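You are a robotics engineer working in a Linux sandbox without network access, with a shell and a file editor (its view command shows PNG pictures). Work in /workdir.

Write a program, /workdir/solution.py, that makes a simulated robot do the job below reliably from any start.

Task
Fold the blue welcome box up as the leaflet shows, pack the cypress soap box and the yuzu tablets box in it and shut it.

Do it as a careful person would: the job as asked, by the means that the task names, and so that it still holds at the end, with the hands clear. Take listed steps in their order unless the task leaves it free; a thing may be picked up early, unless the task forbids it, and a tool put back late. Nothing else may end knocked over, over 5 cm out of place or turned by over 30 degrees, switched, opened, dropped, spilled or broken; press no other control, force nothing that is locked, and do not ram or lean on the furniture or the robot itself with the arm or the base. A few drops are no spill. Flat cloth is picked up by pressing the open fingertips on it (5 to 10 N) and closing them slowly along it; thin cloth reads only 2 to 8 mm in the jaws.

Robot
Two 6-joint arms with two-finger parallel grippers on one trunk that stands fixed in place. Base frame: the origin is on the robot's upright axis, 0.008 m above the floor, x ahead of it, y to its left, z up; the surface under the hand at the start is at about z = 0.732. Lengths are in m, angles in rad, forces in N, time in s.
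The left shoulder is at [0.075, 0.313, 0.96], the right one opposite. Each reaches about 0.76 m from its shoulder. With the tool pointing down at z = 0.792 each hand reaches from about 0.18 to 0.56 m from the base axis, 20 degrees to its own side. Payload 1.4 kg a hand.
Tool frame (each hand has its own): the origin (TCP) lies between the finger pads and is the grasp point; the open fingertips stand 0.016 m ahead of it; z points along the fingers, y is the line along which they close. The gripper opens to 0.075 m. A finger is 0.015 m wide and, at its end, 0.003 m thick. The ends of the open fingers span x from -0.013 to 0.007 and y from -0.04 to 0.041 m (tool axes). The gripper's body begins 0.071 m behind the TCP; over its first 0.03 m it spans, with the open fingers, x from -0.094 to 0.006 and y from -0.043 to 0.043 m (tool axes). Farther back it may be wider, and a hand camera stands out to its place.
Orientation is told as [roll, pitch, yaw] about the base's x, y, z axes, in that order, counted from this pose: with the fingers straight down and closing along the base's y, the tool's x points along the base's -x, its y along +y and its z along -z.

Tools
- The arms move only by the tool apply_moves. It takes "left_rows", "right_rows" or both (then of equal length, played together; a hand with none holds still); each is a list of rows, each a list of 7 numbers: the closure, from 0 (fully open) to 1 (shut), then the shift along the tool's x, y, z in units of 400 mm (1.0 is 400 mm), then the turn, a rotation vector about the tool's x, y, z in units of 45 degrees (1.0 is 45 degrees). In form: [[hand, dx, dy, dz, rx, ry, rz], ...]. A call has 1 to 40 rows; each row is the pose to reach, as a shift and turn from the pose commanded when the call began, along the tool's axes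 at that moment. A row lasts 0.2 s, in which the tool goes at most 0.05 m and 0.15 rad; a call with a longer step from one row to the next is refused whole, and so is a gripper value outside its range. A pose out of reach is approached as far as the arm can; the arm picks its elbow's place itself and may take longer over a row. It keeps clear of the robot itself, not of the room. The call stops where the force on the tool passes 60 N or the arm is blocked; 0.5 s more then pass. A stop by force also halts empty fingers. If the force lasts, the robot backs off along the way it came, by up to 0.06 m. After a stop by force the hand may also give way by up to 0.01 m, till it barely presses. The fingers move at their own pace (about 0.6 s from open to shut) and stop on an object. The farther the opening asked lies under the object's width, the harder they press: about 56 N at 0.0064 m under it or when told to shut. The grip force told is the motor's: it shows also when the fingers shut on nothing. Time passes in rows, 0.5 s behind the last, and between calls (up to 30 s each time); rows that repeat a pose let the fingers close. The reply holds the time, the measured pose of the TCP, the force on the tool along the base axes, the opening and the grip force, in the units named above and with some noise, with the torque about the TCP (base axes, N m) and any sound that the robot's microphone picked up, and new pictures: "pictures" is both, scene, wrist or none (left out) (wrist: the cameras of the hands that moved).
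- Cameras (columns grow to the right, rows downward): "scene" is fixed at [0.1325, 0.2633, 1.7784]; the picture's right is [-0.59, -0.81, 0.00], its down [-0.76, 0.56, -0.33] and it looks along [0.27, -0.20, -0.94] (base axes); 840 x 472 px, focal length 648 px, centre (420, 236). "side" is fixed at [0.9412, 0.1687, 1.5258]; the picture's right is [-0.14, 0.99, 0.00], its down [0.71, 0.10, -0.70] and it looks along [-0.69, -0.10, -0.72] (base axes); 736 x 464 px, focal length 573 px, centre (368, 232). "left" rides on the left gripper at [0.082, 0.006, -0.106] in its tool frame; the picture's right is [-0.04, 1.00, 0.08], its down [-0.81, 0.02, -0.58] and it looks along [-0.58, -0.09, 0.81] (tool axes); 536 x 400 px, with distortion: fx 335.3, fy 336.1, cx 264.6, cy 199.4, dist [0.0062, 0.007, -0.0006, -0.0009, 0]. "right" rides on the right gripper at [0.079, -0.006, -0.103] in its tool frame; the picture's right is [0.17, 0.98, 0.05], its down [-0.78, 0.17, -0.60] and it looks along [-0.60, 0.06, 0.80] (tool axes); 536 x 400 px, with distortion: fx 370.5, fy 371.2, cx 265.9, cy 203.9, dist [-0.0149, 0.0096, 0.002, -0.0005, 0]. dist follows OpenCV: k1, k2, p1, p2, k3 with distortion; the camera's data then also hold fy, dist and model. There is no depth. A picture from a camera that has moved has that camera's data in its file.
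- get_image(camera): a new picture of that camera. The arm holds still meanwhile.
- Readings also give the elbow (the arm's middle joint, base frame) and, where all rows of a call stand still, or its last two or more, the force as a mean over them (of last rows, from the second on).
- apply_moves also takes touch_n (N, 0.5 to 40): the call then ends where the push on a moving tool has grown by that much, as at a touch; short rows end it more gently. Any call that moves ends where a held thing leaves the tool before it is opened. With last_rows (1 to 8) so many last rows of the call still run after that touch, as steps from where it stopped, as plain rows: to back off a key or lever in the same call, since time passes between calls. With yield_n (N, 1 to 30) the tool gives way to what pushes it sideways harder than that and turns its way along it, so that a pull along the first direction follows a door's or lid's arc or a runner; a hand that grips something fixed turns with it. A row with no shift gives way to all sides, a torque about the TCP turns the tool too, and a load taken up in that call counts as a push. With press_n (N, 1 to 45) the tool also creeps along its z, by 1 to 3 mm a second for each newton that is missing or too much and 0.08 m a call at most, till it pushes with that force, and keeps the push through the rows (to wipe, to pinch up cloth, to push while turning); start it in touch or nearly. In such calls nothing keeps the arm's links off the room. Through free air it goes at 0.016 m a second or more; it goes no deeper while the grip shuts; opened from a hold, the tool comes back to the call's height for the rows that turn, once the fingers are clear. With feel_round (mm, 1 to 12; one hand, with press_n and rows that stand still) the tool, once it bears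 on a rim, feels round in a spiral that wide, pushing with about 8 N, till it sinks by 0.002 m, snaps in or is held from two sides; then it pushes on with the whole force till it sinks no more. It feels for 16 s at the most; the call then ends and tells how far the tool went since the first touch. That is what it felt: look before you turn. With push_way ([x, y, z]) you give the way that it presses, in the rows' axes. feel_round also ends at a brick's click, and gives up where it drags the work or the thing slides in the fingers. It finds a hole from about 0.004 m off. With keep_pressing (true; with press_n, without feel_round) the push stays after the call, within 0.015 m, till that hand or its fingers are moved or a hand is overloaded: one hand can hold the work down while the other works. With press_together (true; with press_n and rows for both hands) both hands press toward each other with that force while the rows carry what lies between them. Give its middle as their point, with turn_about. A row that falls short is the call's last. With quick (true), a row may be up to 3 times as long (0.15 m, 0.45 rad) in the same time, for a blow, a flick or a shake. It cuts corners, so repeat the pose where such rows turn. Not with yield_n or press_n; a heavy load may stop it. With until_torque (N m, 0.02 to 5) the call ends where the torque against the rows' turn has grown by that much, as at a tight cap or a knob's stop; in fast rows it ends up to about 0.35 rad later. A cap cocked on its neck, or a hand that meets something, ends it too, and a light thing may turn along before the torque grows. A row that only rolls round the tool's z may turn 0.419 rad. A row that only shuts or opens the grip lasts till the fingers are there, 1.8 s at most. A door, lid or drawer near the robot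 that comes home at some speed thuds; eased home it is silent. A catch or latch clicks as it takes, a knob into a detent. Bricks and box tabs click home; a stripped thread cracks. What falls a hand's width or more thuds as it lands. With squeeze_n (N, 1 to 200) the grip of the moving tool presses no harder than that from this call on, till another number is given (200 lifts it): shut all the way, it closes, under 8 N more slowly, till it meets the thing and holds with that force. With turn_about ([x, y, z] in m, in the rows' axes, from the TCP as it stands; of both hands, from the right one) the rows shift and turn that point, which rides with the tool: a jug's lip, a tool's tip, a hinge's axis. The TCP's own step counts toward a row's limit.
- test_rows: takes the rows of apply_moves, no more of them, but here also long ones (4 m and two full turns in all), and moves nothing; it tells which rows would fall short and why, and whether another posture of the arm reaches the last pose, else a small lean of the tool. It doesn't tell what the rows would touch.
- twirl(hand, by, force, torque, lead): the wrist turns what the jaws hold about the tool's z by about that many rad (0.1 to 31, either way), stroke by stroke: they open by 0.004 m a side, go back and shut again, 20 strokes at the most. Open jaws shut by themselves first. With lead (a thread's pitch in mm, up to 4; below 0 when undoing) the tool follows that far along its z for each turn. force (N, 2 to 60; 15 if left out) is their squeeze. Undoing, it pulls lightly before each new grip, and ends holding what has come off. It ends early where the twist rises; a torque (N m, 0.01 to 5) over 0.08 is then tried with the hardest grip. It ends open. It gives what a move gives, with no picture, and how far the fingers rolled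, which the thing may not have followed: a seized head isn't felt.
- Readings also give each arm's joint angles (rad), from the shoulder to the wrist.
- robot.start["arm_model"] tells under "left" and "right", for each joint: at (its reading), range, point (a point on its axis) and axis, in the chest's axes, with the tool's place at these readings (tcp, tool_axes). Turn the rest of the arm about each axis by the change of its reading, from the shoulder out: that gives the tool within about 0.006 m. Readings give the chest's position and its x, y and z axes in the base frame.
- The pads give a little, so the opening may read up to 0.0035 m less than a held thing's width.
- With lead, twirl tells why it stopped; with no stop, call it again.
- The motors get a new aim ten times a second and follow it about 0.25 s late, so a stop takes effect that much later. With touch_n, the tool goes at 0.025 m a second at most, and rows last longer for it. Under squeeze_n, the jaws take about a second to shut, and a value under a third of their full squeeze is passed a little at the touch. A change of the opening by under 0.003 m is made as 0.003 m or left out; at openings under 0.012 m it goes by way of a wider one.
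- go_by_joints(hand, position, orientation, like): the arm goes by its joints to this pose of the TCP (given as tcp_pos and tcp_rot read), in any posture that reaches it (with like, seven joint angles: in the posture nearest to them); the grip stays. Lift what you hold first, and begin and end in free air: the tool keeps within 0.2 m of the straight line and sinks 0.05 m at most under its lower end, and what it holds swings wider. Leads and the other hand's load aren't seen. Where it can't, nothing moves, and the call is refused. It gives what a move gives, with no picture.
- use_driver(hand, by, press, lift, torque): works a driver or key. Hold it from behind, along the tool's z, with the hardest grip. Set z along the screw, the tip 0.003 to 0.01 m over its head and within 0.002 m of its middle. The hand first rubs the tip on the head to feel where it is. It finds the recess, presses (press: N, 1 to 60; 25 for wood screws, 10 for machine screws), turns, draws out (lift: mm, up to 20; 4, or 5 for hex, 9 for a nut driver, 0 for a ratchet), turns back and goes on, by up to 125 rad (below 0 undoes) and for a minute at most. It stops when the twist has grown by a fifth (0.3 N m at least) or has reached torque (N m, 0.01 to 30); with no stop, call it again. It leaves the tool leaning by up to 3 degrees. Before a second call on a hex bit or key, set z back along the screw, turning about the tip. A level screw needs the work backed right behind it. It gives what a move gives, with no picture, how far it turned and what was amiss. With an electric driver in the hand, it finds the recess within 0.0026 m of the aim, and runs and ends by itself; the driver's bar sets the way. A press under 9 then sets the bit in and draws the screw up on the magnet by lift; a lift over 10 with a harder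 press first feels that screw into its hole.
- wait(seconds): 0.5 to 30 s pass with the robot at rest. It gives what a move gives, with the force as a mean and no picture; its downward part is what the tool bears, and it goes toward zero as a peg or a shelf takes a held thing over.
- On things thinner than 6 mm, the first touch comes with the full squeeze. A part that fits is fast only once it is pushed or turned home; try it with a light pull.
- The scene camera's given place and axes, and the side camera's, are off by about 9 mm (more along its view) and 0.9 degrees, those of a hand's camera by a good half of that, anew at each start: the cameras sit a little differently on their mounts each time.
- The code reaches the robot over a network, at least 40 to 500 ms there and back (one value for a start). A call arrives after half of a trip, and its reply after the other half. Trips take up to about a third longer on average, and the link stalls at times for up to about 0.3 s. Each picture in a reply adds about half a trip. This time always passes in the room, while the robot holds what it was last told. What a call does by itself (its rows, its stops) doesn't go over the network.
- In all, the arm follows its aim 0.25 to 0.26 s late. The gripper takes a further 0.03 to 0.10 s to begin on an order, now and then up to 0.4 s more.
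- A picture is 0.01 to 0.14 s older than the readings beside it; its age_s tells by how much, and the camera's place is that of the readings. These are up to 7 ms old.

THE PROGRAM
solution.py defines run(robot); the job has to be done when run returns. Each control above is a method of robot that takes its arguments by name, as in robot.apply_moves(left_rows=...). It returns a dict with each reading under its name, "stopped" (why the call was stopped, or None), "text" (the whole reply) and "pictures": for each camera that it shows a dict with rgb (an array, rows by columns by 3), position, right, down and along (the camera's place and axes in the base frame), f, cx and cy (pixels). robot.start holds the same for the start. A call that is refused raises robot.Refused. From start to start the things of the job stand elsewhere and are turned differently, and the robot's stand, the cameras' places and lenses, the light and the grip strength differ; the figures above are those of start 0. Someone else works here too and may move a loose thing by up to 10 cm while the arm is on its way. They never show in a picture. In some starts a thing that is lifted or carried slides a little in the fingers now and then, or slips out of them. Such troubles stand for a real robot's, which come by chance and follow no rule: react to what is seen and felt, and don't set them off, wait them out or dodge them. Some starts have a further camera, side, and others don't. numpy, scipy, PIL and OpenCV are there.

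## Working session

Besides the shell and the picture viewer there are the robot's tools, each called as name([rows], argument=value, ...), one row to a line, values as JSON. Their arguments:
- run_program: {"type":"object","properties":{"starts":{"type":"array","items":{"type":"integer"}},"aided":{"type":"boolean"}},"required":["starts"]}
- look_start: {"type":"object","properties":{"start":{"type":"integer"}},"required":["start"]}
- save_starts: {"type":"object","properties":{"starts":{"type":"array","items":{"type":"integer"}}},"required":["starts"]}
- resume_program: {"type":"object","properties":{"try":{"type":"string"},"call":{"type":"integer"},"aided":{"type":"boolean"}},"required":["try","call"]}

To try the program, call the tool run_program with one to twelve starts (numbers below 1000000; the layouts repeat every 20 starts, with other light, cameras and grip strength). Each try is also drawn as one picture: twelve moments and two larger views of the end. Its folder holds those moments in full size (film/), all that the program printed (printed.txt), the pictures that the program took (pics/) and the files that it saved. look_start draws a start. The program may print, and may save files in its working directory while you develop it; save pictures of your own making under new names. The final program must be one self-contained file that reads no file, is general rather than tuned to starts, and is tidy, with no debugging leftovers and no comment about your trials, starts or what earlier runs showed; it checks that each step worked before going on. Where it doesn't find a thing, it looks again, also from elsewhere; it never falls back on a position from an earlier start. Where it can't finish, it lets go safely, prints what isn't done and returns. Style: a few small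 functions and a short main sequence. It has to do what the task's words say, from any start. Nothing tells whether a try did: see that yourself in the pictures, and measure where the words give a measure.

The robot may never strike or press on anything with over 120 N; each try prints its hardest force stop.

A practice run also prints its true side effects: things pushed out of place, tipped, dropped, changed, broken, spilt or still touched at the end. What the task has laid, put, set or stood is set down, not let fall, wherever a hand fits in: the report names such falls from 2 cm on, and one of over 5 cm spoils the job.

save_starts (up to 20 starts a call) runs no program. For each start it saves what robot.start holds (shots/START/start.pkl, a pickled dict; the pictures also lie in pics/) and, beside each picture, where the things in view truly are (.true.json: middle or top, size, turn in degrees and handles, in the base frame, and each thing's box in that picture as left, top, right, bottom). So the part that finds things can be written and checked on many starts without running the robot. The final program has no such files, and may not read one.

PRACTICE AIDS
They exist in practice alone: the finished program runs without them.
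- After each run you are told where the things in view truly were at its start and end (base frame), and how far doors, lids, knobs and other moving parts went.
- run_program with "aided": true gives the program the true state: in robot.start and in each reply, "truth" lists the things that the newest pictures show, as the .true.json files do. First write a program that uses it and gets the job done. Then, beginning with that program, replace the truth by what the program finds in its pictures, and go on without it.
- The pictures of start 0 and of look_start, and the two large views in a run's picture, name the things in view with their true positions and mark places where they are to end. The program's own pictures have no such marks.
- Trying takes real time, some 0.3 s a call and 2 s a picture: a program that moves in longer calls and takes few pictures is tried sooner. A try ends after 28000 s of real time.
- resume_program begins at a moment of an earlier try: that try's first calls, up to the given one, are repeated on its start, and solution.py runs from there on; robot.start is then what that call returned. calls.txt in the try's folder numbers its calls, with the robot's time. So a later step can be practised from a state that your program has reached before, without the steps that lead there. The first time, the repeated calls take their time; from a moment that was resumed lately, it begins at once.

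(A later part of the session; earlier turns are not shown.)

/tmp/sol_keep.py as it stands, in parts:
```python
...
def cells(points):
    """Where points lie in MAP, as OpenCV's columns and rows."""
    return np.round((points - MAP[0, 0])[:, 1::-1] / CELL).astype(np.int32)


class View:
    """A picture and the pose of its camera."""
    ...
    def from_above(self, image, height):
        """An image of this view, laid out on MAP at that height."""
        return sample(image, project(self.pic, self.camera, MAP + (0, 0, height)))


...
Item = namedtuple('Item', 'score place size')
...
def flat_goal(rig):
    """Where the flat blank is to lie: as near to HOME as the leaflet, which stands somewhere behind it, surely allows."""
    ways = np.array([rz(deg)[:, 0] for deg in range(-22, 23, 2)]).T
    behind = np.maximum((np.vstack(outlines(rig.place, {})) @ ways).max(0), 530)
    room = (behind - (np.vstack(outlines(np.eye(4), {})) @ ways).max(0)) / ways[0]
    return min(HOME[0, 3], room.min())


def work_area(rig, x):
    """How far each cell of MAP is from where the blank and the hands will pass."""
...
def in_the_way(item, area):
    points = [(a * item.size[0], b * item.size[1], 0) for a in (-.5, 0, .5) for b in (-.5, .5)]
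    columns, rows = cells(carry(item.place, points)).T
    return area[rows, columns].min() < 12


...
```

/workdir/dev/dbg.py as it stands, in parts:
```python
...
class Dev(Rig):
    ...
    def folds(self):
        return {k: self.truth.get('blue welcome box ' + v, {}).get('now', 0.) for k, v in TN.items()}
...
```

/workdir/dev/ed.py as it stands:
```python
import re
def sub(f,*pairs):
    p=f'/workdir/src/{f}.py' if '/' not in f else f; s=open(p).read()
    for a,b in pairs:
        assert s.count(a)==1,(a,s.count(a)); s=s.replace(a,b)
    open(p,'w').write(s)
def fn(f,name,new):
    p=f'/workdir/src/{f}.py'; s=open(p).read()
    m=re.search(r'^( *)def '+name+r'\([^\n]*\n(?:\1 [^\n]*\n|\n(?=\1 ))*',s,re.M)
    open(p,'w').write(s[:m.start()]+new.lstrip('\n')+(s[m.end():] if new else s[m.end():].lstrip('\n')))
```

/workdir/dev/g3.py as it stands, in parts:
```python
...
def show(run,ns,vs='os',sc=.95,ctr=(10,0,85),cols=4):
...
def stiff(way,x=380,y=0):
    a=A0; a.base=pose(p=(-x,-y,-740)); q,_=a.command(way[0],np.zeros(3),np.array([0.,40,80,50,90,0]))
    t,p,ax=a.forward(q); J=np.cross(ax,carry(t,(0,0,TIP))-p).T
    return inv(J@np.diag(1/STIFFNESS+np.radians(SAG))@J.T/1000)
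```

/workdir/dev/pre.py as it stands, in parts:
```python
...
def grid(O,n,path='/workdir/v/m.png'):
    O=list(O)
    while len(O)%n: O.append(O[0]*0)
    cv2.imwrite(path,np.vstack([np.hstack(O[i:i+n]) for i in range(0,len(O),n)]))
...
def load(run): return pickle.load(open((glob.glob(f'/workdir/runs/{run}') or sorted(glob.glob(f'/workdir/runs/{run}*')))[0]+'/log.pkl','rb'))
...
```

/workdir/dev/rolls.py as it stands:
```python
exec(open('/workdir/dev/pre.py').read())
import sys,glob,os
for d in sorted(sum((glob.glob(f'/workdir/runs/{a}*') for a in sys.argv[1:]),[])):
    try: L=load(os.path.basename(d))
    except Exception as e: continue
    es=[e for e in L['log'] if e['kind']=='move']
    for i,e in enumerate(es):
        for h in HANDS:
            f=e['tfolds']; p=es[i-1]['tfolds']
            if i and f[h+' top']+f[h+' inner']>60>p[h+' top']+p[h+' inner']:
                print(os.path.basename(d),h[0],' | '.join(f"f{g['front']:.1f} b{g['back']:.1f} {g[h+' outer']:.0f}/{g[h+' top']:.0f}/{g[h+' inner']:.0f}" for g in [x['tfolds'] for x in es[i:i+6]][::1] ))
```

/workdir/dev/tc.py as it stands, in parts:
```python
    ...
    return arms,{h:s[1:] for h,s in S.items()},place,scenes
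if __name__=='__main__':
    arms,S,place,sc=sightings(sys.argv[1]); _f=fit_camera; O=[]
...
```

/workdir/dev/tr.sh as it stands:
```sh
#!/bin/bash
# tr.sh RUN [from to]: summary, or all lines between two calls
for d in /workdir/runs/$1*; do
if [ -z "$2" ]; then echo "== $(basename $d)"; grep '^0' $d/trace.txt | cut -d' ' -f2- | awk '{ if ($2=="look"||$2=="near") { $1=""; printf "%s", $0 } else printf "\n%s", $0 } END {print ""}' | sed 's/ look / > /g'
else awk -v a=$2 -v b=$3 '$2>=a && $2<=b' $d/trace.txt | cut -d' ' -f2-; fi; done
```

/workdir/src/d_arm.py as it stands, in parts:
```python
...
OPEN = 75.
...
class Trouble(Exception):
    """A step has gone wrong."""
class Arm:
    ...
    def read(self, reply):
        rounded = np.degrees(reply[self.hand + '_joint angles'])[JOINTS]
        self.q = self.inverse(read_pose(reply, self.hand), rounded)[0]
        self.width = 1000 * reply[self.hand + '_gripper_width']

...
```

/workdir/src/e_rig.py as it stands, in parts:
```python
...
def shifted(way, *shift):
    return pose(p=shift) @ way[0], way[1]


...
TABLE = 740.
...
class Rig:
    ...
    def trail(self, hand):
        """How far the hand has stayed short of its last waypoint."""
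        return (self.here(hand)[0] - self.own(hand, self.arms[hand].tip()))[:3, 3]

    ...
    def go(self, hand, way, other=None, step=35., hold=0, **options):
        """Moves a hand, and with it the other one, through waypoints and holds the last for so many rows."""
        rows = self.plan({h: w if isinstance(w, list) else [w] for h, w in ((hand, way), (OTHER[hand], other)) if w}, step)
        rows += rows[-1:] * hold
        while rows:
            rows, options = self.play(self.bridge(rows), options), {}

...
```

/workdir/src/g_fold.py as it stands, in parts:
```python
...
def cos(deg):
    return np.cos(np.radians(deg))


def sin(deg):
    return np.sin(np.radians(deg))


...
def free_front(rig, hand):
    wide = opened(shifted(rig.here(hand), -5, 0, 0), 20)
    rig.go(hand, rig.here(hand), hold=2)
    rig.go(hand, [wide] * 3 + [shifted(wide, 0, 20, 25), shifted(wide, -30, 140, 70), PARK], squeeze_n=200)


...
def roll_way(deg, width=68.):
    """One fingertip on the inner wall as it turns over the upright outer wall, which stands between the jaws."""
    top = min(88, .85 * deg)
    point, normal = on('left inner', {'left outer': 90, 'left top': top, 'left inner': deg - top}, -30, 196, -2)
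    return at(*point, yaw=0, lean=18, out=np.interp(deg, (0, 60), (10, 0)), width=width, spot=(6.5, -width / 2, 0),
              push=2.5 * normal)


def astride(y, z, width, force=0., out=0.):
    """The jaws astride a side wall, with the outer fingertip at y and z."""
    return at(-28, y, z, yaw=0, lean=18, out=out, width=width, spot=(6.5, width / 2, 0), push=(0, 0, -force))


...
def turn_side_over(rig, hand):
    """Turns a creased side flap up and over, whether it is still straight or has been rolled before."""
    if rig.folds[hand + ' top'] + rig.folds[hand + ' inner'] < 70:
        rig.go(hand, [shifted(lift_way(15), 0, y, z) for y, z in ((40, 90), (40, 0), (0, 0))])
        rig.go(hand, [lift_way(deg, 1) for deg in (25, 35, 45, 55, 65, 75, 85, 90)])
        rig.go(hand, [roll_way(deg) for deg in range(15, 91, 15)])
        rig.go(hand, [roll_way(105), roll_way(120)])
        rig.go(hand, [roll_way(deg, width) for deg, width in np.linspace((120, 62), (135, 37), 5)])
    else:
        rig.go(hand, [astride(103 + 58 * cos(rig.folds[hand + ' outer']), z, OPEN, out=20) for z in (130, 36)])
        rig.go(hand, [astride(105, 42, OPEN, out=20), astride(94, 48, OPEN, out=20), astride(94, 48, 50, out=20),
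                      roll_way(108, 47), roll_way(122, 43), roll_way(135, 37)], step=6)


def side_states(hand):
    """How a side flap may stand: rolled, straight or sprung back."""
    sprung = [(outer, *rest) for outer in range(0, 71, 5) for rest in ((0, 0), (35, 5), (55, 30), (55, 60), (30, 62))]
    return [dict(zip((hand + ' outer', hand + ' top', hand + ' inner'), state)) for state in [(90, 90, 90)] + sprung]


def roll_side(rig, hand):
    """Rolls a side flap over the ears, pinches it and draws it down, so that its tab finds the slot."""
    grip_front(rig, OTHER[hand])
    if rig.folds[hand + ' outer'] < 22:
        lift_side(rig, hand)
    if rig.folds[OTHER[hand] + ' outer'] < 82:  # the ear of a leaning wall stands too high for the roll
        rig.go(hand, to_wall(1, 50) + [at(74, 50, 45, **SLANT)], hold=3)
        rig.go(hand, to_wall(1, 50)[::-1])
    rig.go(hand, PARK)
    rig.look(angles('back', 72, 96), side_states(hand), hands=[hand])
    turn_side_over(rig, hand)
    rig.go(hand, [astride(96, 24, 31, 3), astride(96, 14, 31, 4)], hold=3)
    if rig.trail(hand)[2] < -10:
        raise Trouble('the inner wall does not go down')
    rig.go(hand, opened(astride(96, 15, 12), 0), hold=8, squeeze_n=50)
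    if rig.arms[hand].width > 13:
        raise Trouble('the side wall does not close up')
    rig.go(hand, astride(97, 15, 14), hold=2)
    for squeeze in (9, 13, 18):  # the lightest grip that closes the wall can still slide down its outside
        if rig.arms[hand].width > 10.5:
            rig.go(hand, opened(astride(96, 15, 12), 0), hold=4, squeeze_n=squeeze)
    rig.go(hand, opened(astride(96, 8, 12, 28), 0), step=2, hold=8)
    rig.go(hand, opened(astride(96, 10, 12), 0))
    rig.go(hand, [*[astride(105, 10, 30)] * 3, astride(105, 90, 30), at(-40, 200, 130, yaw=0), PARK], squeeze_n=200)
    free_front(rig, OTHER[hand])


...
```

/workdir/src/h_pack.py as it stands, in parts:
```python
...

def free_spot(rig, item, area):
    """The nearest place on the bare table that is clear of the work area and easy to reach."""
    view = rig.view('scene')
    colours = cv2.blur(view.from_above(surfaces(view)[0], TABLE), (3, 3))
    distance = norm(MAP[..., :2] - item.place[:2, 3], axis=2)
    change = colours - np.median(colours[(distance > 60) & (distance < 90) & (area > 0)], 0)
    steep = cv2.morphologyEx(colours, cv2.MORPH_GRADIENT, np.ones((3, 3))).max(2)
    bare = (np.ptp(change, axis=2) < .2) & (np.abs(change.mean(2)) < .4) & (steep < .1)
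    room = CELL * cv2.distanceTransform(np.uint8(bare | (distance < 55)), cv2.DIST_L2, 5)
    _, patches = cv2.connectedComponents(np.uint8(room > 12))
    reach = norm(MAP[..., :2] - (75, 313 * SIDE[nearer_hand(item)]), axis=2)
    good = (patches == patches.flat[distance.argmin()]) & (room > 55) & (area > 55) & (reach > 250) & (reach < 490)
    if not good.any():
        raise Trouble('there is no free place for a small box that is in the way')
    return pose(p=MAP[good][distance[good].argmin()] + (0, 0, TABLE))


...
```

View /workdir/v/m.png

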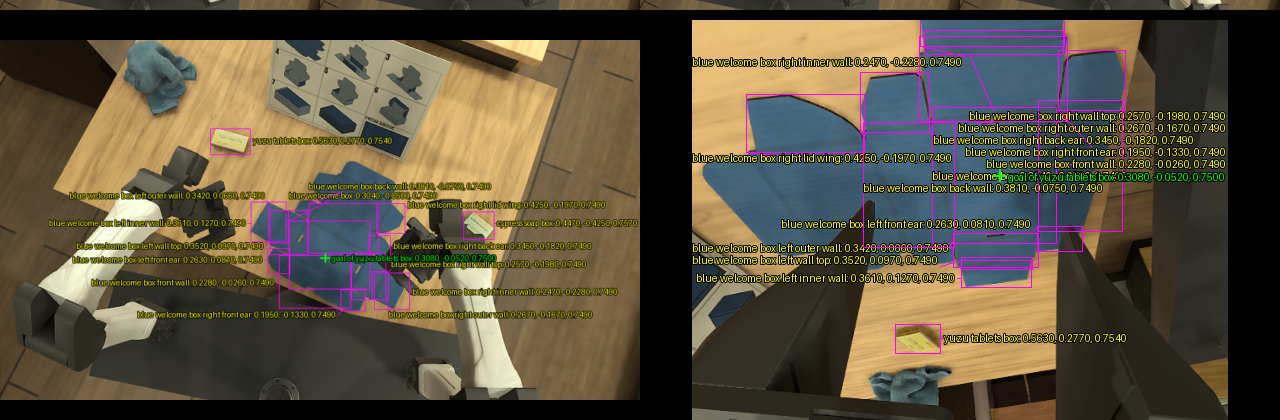

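```bash
cd /workdir
dev/tr.sh 061_start14 249 253 | cut -c1-130; dev/tr.sh 061_start14 327 340 | cut -c1-130; python3 dev/rolls.py 061; python3 - <<'E'
exec(open('dev/g3.py').read())
show('061_start14',(233,),'fsot',1.6,(0,-60,70))
E
```

```text
249   look 369,20,2 e0,2,0 back86-0 ro49-1 rt56-29 ri19+40
250 turn_side_over+9 || r -20,105,53 e1,-2,2
251 turn_side_over+10 ro=69 rt=17 ri=102|| r -23,89,42 e1,12,5 w56
252 roll_side+11 || r -23,89,41 e-1,8,25 w56
252 TROUBLE the inner wall does not go down
253 retreat+8 front=85 ro=50 rt=19 ri=57|box 0,5,-1| l -65,66,129 e-1,2,-1 r -31,71,128 e0,2,-2
327 turn_side_over+3 || r -18,200,15 e-1,-1,1
328 turn_side_over+4 || r -18,127,99 e-1,-3,2
329 turn_side_over+5 ro=39 rt=34 ri=72|| r -28,86,63 e-4,3,-3
330 turn_side_over+6 ro=20 rt=48 ri=87|| r -27,94,41 e-3,8,-4
331 turn_side_over+7 rfe=93 rbe=93 rt=63 ri=95|| r -28,102,32 e-5,25,-5
332 roll_side+11 rfe=87 rbe=87 ro=5 rt=79 ri=105|| r -29,95,11 e-7,15,-5
333 roll_side+14 back=84 rfe=91 rbe=89 ro=11 rt=71 ri=102|| r -26,92,11 e-4,2,-6 w2
334 roll_side+17 rfe=88 rbe=87 ro=19 rt=31 ri=61|| r -25,89,12 e-3,-1,-5
335 roll_side+20 rfe=90|| r -24,91,14 e-2,1,-3 w3
336 roll_side+21 || r -30,95,5 e-8,5,-5 w3
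337 roll_side+22 || r -23,91,13 e-1,1,1 w3
338 roll_side+23 rfe=87|| r -104,225,174 e1,0,-1
339 free_front+2 || l -50,46,25 e1,0,0 w2
340 free_front+3 lfe=84|box -2,5,-2| l -107,226,174 e-2,1,-1
061_start10 r f88.1 b82.8 90/77/12 | f88.1 b83.0 90/88/28 | f88.1 b84.7 88/95/40 | f88.1 b86.1 90/98/57 | f88.1 b84.6 90/72/108 | f88.1 b84.4 90/77/102
061_start10 l f88.8 b88.5 90/79/12 | f88.8 b88.5 90/100/18 | f88.8 b88.5 90/99/34 | f88.6 b88.6 90/99/56 | f88.5 b88.6 90/69/111 | f88.5 b88.6 90/70/106
061_start13 r f88.2 b83.1 90/68/13 | f88.2 b83.2 89/90/17 | f88.2 b85.2 89/96/26 | f88.2 b86.2 90/99/51 | f88.2 b85.1 90/69/111 | f88.2 b85.0 90/70/106
061_start13 l f89.0 b88.5 90/78/12 | f89.0 b88.5 90/100/18 | f89.0 b88.5 90/99/35 | f88.6 b88.6 90/99/56 | f88.3 b88.6 90/69/111 | f88.3 b88.6 90/71/104
061_start14 r f89.0 b85.4 90/79/12 | f88.7 b85.4 90/98/19 | f88.7 b86.1 88/98/35 | f88.7 b86.1 89/98/39 | f84.9 b84.9 84/85/29 | f84.9 b84.9 50/56/19
061_start5 r f88.0 b82.5 90/77/12 | f88.0 b82.7 90/86/31 | f88.0 b84.3 88/94/41 | f88.0 b86.0 90/98/58 | f88.0 b84.6 90/70/110 | f88.0 b84.1 90/70/107
061_start5 l f89.3 b88.5 90/78/12 | f89.3 b88.5 90/100/17 | f89.3 b88.5 90/99/33 | f88.5 b88.6 90/99/56 | f88.5 b88.6 90/70/110 | f88.5 b88.6 90/70/106
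061_start8 r f88.4 b81.6 90/74/13 | f88.4 b82.0 90/80/38 | f88.4 b82.8 88/89/44 | f88.4 b86.0 90/98/59 | f88.7 b85.5 90/68/112 | f88.3 b82.9 90/70/107
061_start8 l f89.0 b88.6 90/75/12 | f89.0 b88.6 90/100/15 | f88.9 b88.6 90/99/31 | f88.8 b88.6 90/99/56 | f88.7 b88.6 90/70/111 | f88.7 b88.6 90/70/107
```

View /workdir/v/m.png

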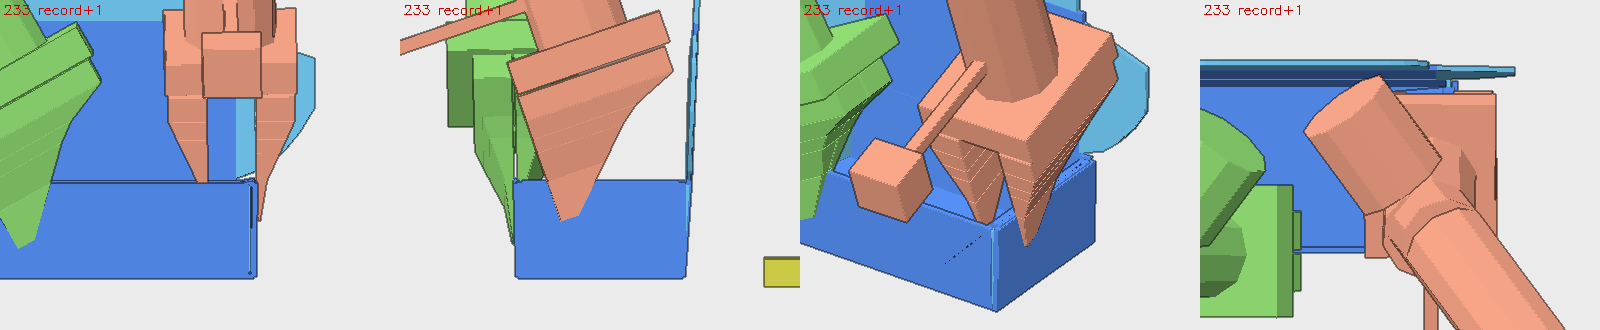

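```bash
cd /workdir; python3 - <<'E'
exec(open('dev/g3.py').read())
np.set_printoptions(precision=2,suppress=True)
K=stiff(astride(96,36,31),387,-12); print(K, K@[-3,-1,-22])
E
sed -n '232,233p' runs/061_start14/calls.txt; for s in 5 8 10 13 14; do grep "roll_side+11 \|turn_side_over+7" runs/061_start$s/trace.txt | head -4 | cut -d'|' -f3 | tr '\n' ' '; echo; done; grep " cal " runs/061*/trace.txt | cut -c10-
```

```text
[[ 0.32 -0.05 -0.28]
 [-0.05  0.26  0.18]
 [-0.28  0.18  0.71]] [  5.23  -4.17 -14.88]
232 517.1 s apply_moves
233 518.7 s apply_moves
 r -22,80,38 e2,3,2  r -22,80,14 e0,0,-2  l -21,81,38 e3,4,1  l -23,82,13 e-1,1,-3 
 r -21,80,38 e3,3,2  r -22,82,13 e0,2,-3  l -21,80,38 e3,3,1  l -21,82,13 e0,1,-3 
 r -21,80,38 e3,3,1  r -21,81,16 e1,1,0  l -21,78,38 e3,1,2  l -20,79,17 e1,-1,1 
 r -20,77,44 e4,1,7  r -19,79,22 e3,-2,6  l -20,80,38 e3,3,1  l -20,81,15 e2,0,-1 
 r -19,81,40 e5,5,4  r -19,82,38 e3,1,22  r -23,89,41 e-1,8,25 w56  r -22,90,41 e-1,9,25 w56 
start10/trace.txt:0 55 cal 1,0,1,4,-1,0 m-4,-6,11 -1,0,0,-3,0,1 m4,4,8 W-3,-17,-1
start13/trace.txt:0 55 cal 0,0,1,-1,0,-1 m-1,3,-4 0,0,0,4,2,-3 m-1,1,-9 W-9,7,0
start14/trace.txt:0 55 cal 1,0,1,-1,1,-2 m-3,-2,-10 0,0,0,-1,2,2 m-1,0,9 W-2,-3,-2
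start4/trace.txt:0 55 cal 0,0,0,1,0,-7 m4,3,10 0,0,0,4,1,-1 m1,4,-4 W-9,7,1
start5/trace.txt:0 55 cal 1,0,0,-2,0,-1 m-2,1,10 -1,0,0,-2,-2,-4 m-5,5,-2 W1,-2,-1
start6/trace.txt:0 55 cal 0,1,0,0,1,-1 m1,-2,-12 0,0,0,-1,-2,0 m2,4,4 W-1,-2,0
start7/trace.txt:0 55 cal -1,0,0,0,0,3 m2,1,-9 1,0,0,-1,-2,-1 m-1,-1,5 W1,-2,1
start8/trace.txt:0 55 cal 1,0,0,-1,2,-1 m0,-1,6 0,0,0,-4,0,1 m2,9,-1 W1,-3,0
```

```bash
cd /workdir; python3 - <<'E'
exec(open('dev/ed.py').read())
sub('g_fold',('''    if rig.folds[hand + ' top'] + rig.folds[hand + ' inner'] < 70:''','''    outer = rig.folds[hand + ' outer']
    if rig.folds[hand + ' top'] + rig.folds[hand + ' inner'] < 55:'''),
('''        rig.go(hand, [astride(103 + 58 * cos(rig.folds[hand + ' outer']), z, OPEN, out=20) for z in (130, 36)])
        rig.go(hand, [astride(105, 42, OPEN, out=20), astride(94, 48, OPEN, out=20), astride(94, 48, 50, out=20),
                      roll_way(108, 47), roll_way(122, 43), roll_way(135, 37)], step=6)
''','''        rig.go(hand, [astride(180, z, OPEN, out=45) for z in (110, 46 * sin(outer))])
        rig.go(hand, [astride(95 + 48 * cos(deg), 47 * sin(deg), OPEN, out=45) for deg in np.linspace(outer, 92, 4)], step=10)
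        rig.go(hand, [*[astride(93, 47, 50, out=45)] * 3, astride(93, 47, 50, out=20),
                      roll_way(108, 47), roll_way(122, 43), roll_way(135, 37)], step=6)
    rig.go(hand, [astride(96, 30, 24, 2)] * 3 + [astride(96, 14, 27, 4)], step=6, hold=3)
    if rig.trail(hand)[2] < -10:
        raise Trouble('the inner wall does not go down')
'''),
('''    rig.go(hand, [astride(96, 24, 31, 3), astride(96, 14, 31, 4)], hold=3)
    if rig.trail(hand)[2] < -10:
        raise Trouble('the inner wall does not go down')
''',''),
("if rig.arms[hand].width > 13:","if not 6 < rig.arms[hand].width < 13:"),
("((0, 0), (35, 5), (55, 30), (55, 60), (30, 62))","((0, 0), (35, 5), (55, 18), (55, 60), (30, 62))"),
("shifted(wide, 0, 20, 25), shifted(wide, -30, 140, 70)","shifted(wide, 0, 20, 70 - wide[0][2, 3]), shifted(wide, -30, 140, 70)"))
E
cat dev/pre.py; cat > dev/fs.py <<'E'
# free spot test on logged runs: fs.py RUN..
exec(open('/workdir/dev/pre.py').read())
import sys,types
def grab(f,*a):
    got={}
    def tr(fr,ev,arg):
        if fr.f_code is f.__code__:
            def loc(fr,ev,arg): got.update(fr.f_locals); return loc
            return loc
    sys.settrace(tr)
    try: got['out']=f(*a)
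    except Trouble as e: got['out']=None
    finally: sys.settrace(None)
    return got
def fs_image(v,rig,item,area,name):
    rig.view=lambda c:v; g=grab(free_spot,rig,item,area)
    im=v.from_above(v.pic['rgb'][...,::-1].copy(),TABLE).astype(np.uint8).copy()
    im[~g['bare']]//=2
    for m,c in ((area<1,(255,0,0)),((g['reach']>250)&(g['reach']<490),(0,255,255)),(g['good'],(0,255,0))):
        cv2.drawContours(im,cv2.findContours(np.uint8(m),cv2.RETR_LIST,cv2.CHAIN_APPROX_NONE)[0],-1,c,1)
    cv2.circle(im,tuple(map(int,cells(item.place[None,:3,3])[0])),4,(0,0,255),-1)
    if g['out'] is not None: cv2.circle(im,tuple(map(int,cells(g['out'][None,:3,3])[0])),4,(0,255,0),-1)
    im=im[100:480,:][::-1,::-1].copy(); cv2.putText(im,name,(5,20),0,.7,(255,255,255),2); return im,g['out']
if __name__=='__main__':
    O=[]
    for r in sys.argv[1:]:
        L=load(r); e=[e for e in L['log'] if e['kind']=='pic' and e['tag'].startswith('free_spot')][0]
        rig=types.SimpleNamespace(place=e['place']); area=work_area(rig,flat_goal(rig))
        item=[i for i in (Item(1,m,1000*np.array(t['size'][:2])) for m,t in e['items'].values()) if in_the_way(i,area)][0]
        O.append(fs_image(View(e['pic'],e['camera']),rig,item,area,r)[0])
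    grid(O,2)
E
python3 dev/fs.py 061_start6 061_start7
```

```text
import json,glob,pickle,time,sys,os
os.environ.setdefault('OMP_NUM_THREADS','1'); os.environ.setdefault('OPENBLAS_NUM_THREADS','1')
for _f in sorted(glob.glob('/workdir/src/*.py')): exec(compile(open(_f).read(),_f,'exec'))
np.set_printoptions(precision=1,suppress=True,linewidth=200)
def shot(k):
    T={}
    for f in glob.glob(f'/workdir/shots/{k}/pics/*.true.json'):
        d=json.load(open(f)); d=d if isinstance(d,list) else d.get('things',d)
        for t in d: T[t['name']]=t
    return pickle.load(open(f'/workdir/shots/{k}/start.pkl','rb')),T
def tplace(T):
    b=T['blue welcome box']; return pose(rz(b['yaw']+90),1000*np.array(b['centre'])-[0,0,1.5])
def xyw(m): return np.r_[m[:2,3],to_vec(m[:3,:3])[2]]
def short(k): return ''.join(w[0] for w in k.split()) if ' ' in k else k
def ints(v): return ','.join(str(int(round(x))) for x in v)
def grid(O,n,path='/workdir/v/m.png'):
    O=list(O)
    while len(O)%n: O.append(O[0]*0)
    cv2.imwrite(path,np.vstack([np.hstack(O[i:i+n]) for i in range(0,len(O),n)]))
def overlay(v,place,folds,size=(480,400),box=None,reach=3,text=''):
    cam=inv(place)@v.camera; which,uv,n=v.borders(cam,folds); w2,uv2,_=v.edges(cam,folds,reach)
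    if box is None:
        allp=uv if len(uv)>10 else np.array([(0,0),v.blue.shape[::-1]]); lo,hi=allp.min(0)-12,allp.max(0)+12
    else: lo,hi=np.array(box[:2]),np.array(box[2:])
    s=min(np.array(size)/(hi-lo)); M=np.array([[s,0,-s*lo[0]],[0,s,-s*lo[1]]])
    im=cv2.warpAffine((255*(v.pic['rgb'][...,::-1]/255.)**.65).astype(np.uint8),M,size,flags=cv2.INTER_CUBIC)
    for p in uv: cv2.circle(im,tuple(np.round((p-lo)*s).astype(int).tolist()),1,(0,0,255),-1)
    for p in uv2: cv2.circle(im,tuple(np.round((p-lo)*s).astype(int).tolist()),1,(0,255,0),-1)
    cv2.putText(im,text,(3,14),0,.5,(0,255,255),1)
    return im
def load(run): return pickle.load(open((glob.glob(f'/workdir/runs/{run}') or sorted(glob.glob(f'/workdir/runs/{run}*')))[0]+'/log.pkl','rb'))
def looks(run):
    L=load(run)['log']
    for i,e in enumerate(L):
        if e['kind']=='look': yield e,[View(p['pic'],p['camera']) for p in L[i-1-len(e['hands']):i]]
```

View /workdir/v/m.png

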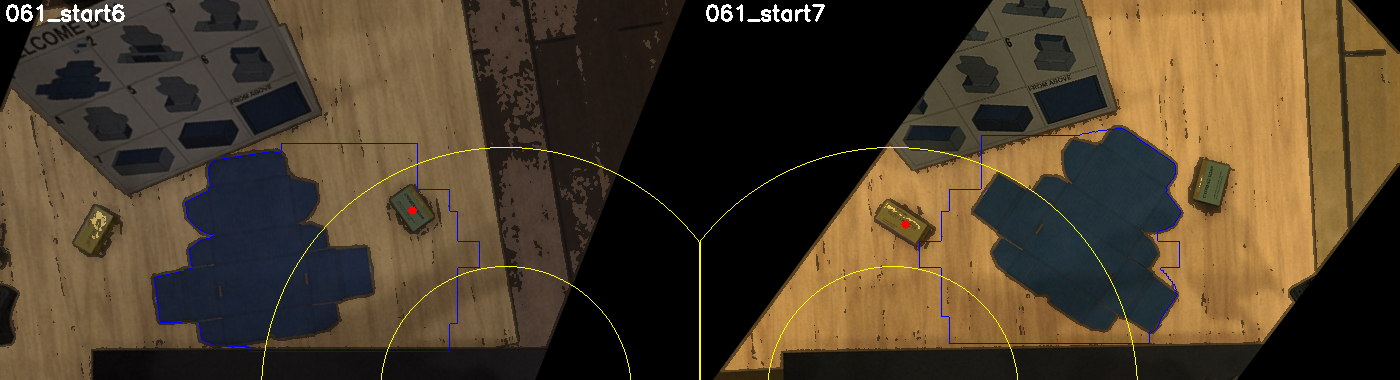

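```bash
cd /workdir; wc -l src/*.py; cat src/h_pack.py
```

```text
  116 src/a_geo.py
   84 src/b_box.py
  159 src/c_see.py
  131 src/d_arm.py
  214 src/e_rig.py
   73 src/f_items.py
  327 src/g_fold.py
  149 src/h_pack.py
   96 src/i_shut.py
   20 src/z_main.py
 1369 total


# ---------------------------------------------------------------- handling the small boxes

def nearer_hand(item):
    return 'left' if item.place[1, 3] > 0 else 'right'


def best_grasp(rig, hand, item):
    """Makes the item's frame that of the next moves; gives the yaw and the leans that reach it best."""
    def ease(grasp):
        room = min(8, *(rig.room(hand, at(0, 0, z, **grasp)) for z in (5, 60)))
        return room - abs(grasp['lean'] - 12) / 10 - abs(grasp['out']) / 3 - at(0, 0, 0, **grasp)[0][:3, 0] @ forward

    rig.frame = item.place
    forward = rig.own(hand, np.eye(4))[:3, 0]
    return max((dict(yaw=yaw, lean=lean, out=out) for yaw in (0, 180) for lean in (0, 12, 22, 32)
                for out in (0, -8, 8, -16, 16)), key=ease)


def take(rig, hand, item):
    """Grips a small box across its width, looking at it twice on the way down; gives the hand's lean."""
    bearing = np.degrees(np.arctan2(item.place[1, 3] - 313 * SIDE[hand], item.place[0, 3] - 75))
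    rig.frame = pose(rz(bearing), item.place[:3, 3])
    way = max((at(-45 - 1.5 * lean, 0, 130, yaw=0, lean=lean, width=OPEN) for lean in (0, 10, 20, 30)),
              key=lambda way: min(5, rig.room(hand, way)))
    for reach in (120, 25):
        rig.go(hand, way, hold=1)
        found = find_items(rig.view(hand), item.place[:3, 3], reach)
        if not found:
            raise Trouble('a small box is no longer where it was')
        item = found[0]
        grasp = best_grasp(rig, hand, item)
        way = at(0, 0, 60, width=OPEN, **grasp)
    rig.go(hand, [way, at(0, 0, 5, width=OPEN, **grasp)], step=15)
    rig.go(hand, at(0, 0, 5, **grasp), hold=14, squeeze_n=5)
    carry_to(rig, hand, at(0, 0, 20, **grasp))
    return grasp['lean']


def carry_to(rig, hand, way, step=25.):
    rig.go(hand, way, step=step)
    if not 38 < rig.arms[hand].width < 60:
        raise Trouble('a small box is not in the jaws')


def set_down(rig, hand, way):
    """Lowers what the hand holds till it rests, and lets it go."""
    carry_to(rig, hand, [shifted(way, 0, 0, 12), way], step=12)
    rig.go(hand, pushing(way, 0, 0, -2), hold=1)
    loose = opened(way, rig.arms[hand].width + 7)
    rig.go(hand, [loose] * 4 + [shifted(loose, 0, 0, 90)], step=20, squeeze_n=200)


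def flat_goal(rig):
    """Where the flat blank is to lie: as near to HOME as the leaflet, which stands somewhere behind it, surely allows."""
    ways = np.array([rz(deg)[:, 0] for deg in range(-22, 23, 2)]).T
    behind = np.maximum((np.vstack(outlines(rig.place, {})) @ ways).max(0), 530)
    room = (behind - (np.vstack(outlines(np.eye(4), {})) @ ways).max(0)) / ways[0]
    return min(HOME[0, 3], room.min())


def work_area(rig, x):
    """How far each cell of MAP is from where the blank and the hands will pass."""
    free = np.ones(MAP.shape[:2], np.uint8)
    for s in np.linspace(0, 1, 12):
        for p in outlines(between(rig.place, pose(p=(x, 0, TABLE)), s), {}):
            cv2.fillConvexPoly(free, cells(p), 0)
    for near, far, side in ((x - 110, 480, 200), (x - 55, 435, 215), (325, 375, 260), (x, min(x + 45, 380) + 261, 135)):
        cv2.fillConvexPoly(free, cells(np.array([(near, -side, 0), (near, side, 0), (far, side, 0), (far, -side, 0)])), 0)
    return CELL * cv2.distanceTransform(free, cv2.DIST_L2, 5)


def in_the_way(item, area):
    points = [(a * item.size[0], b * item.size[1], 0) for a in (-.5, 0, .5) for b in (-.5, .5)]
    columns, rows = cells(carry(item.place, points)).T
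    return area[rows, columns].min() < 12


def free_spot(rig, item, area):
    """The nearest place on the bare table that is clear of the work area and easy to reach."""
    view = rig.view('scene')
    colours = cv2.blur(view.from_above(surfaces(view)[0], TABLE), (3, 3))
    distance = norm(MAP[..., :2] - item.place[:2, 3], axis=2)
    change = colours - np.median(colours[(distance > 60) & (distance < 90) & (area > 0)], 0)
    steep = cv2.morphologyEx(colours, cv2.MORPH_GRADIENT, np.ones((3, 3))).max(2)
    bare = (np.ptp(change, axis=2) < .2) & (np.abs(change.mean(2)) < .4) & (steep < .1)
    room = CELL * cv2.distanceTransform(np.uint8(bare | (distance < 55)), cv2.DIST_L2, 5)
    _, patches = cv2.connectedComponents(np.uint8(room > 12))
    reach = norm(MAP[..., :2] - (75, 313 * SIDE[nearer_hand(item)]), axis=2)
    good = (patches == patches.flat[distance.argmin()]) & (room > 55) & (area > 55) & (reach > 250) & (reach < 490)
    if not good.any():
        raise Trouble('there is no free place for a small box that is in the way')
    return pose(p=MAP[good][distance[good].argmin()] + (0, 0, TABLE))


def set_aside(rig, item, area):
    hand, spot = nearer_hand(item), free_spot(rig, item, area)
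    lean = take(rig, hand, item)
    rig.frame = spot
    carry_to(rig, hand, at(0, 0, 20, yaw=0, lean=lean))
    set_down(rig, hand, at(0, 0, 5, yaw=0, lean=lean))


def make_room(rig):
    """Sets the small boxes aside where they are in the way."""
    rig.goal = flat_goal(rig)
    for _ in range(7):
        area = work_area(rig, rig.goal)
        items = [item for item in spot_items(rig, 2) if in_the_way(item, area)]
        if not items:
            rig.park()
            rig.look()
            return
        attempt(rig, set_aside, items[0], area)
    raise Trouble('a small box stays in the way')


def put_in(rig, item, level):
    """Lays a small box in the tray, on so many others; the hand leans back, so that the wrist clears the open lid."""
    hand = nearer_hand(item)
    lean = take(rig, hand, item)
    rig.frame = rig.place
    carry_to(rig, hand, [at(20, 310, 30, yaw=-20, lean=lean), at(-25, 235, 30, lean=lean)])
    rig.look(hands=[])
    carry_to(rig, hand, [at(0, y, 92, lean=lean, back=14) for y in (200, 0)])
    set_down(rig, hand, at(12, 0, CARD + 11 + level * HEIGHT, lean=lean, back=14))
    rig.go(hand, shifted(rig.here(hand), -15, 150, 20))


def contents(rig):
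    """The colour in the middle of the tray, apart from its brightness."""
    view = rig.view('scene')
    points = carry(rig.place, [[(x, y, 25) for x in range(-10, 31, 2) for y in range(-30, 31, 2)]])
    colour = np.median(sample(surfaces(view)[0], project(view.pic, view.camera, points))[0], 0)
    return colour - colour.mean()


def pack(rig):
    packed = 0
    for _ in range(8):
        item = min(spot_items(rig, 2 - packed), key=lambda i: i.size[0])
        before = contents(rig)
        attempt(rig, put_in, item, packed)
        rig.look()
        packed += int(norm(contents(rig) - before) > .12)
        if packed == 2:
            return
    raise Trouble('a small box could not be put in')
```

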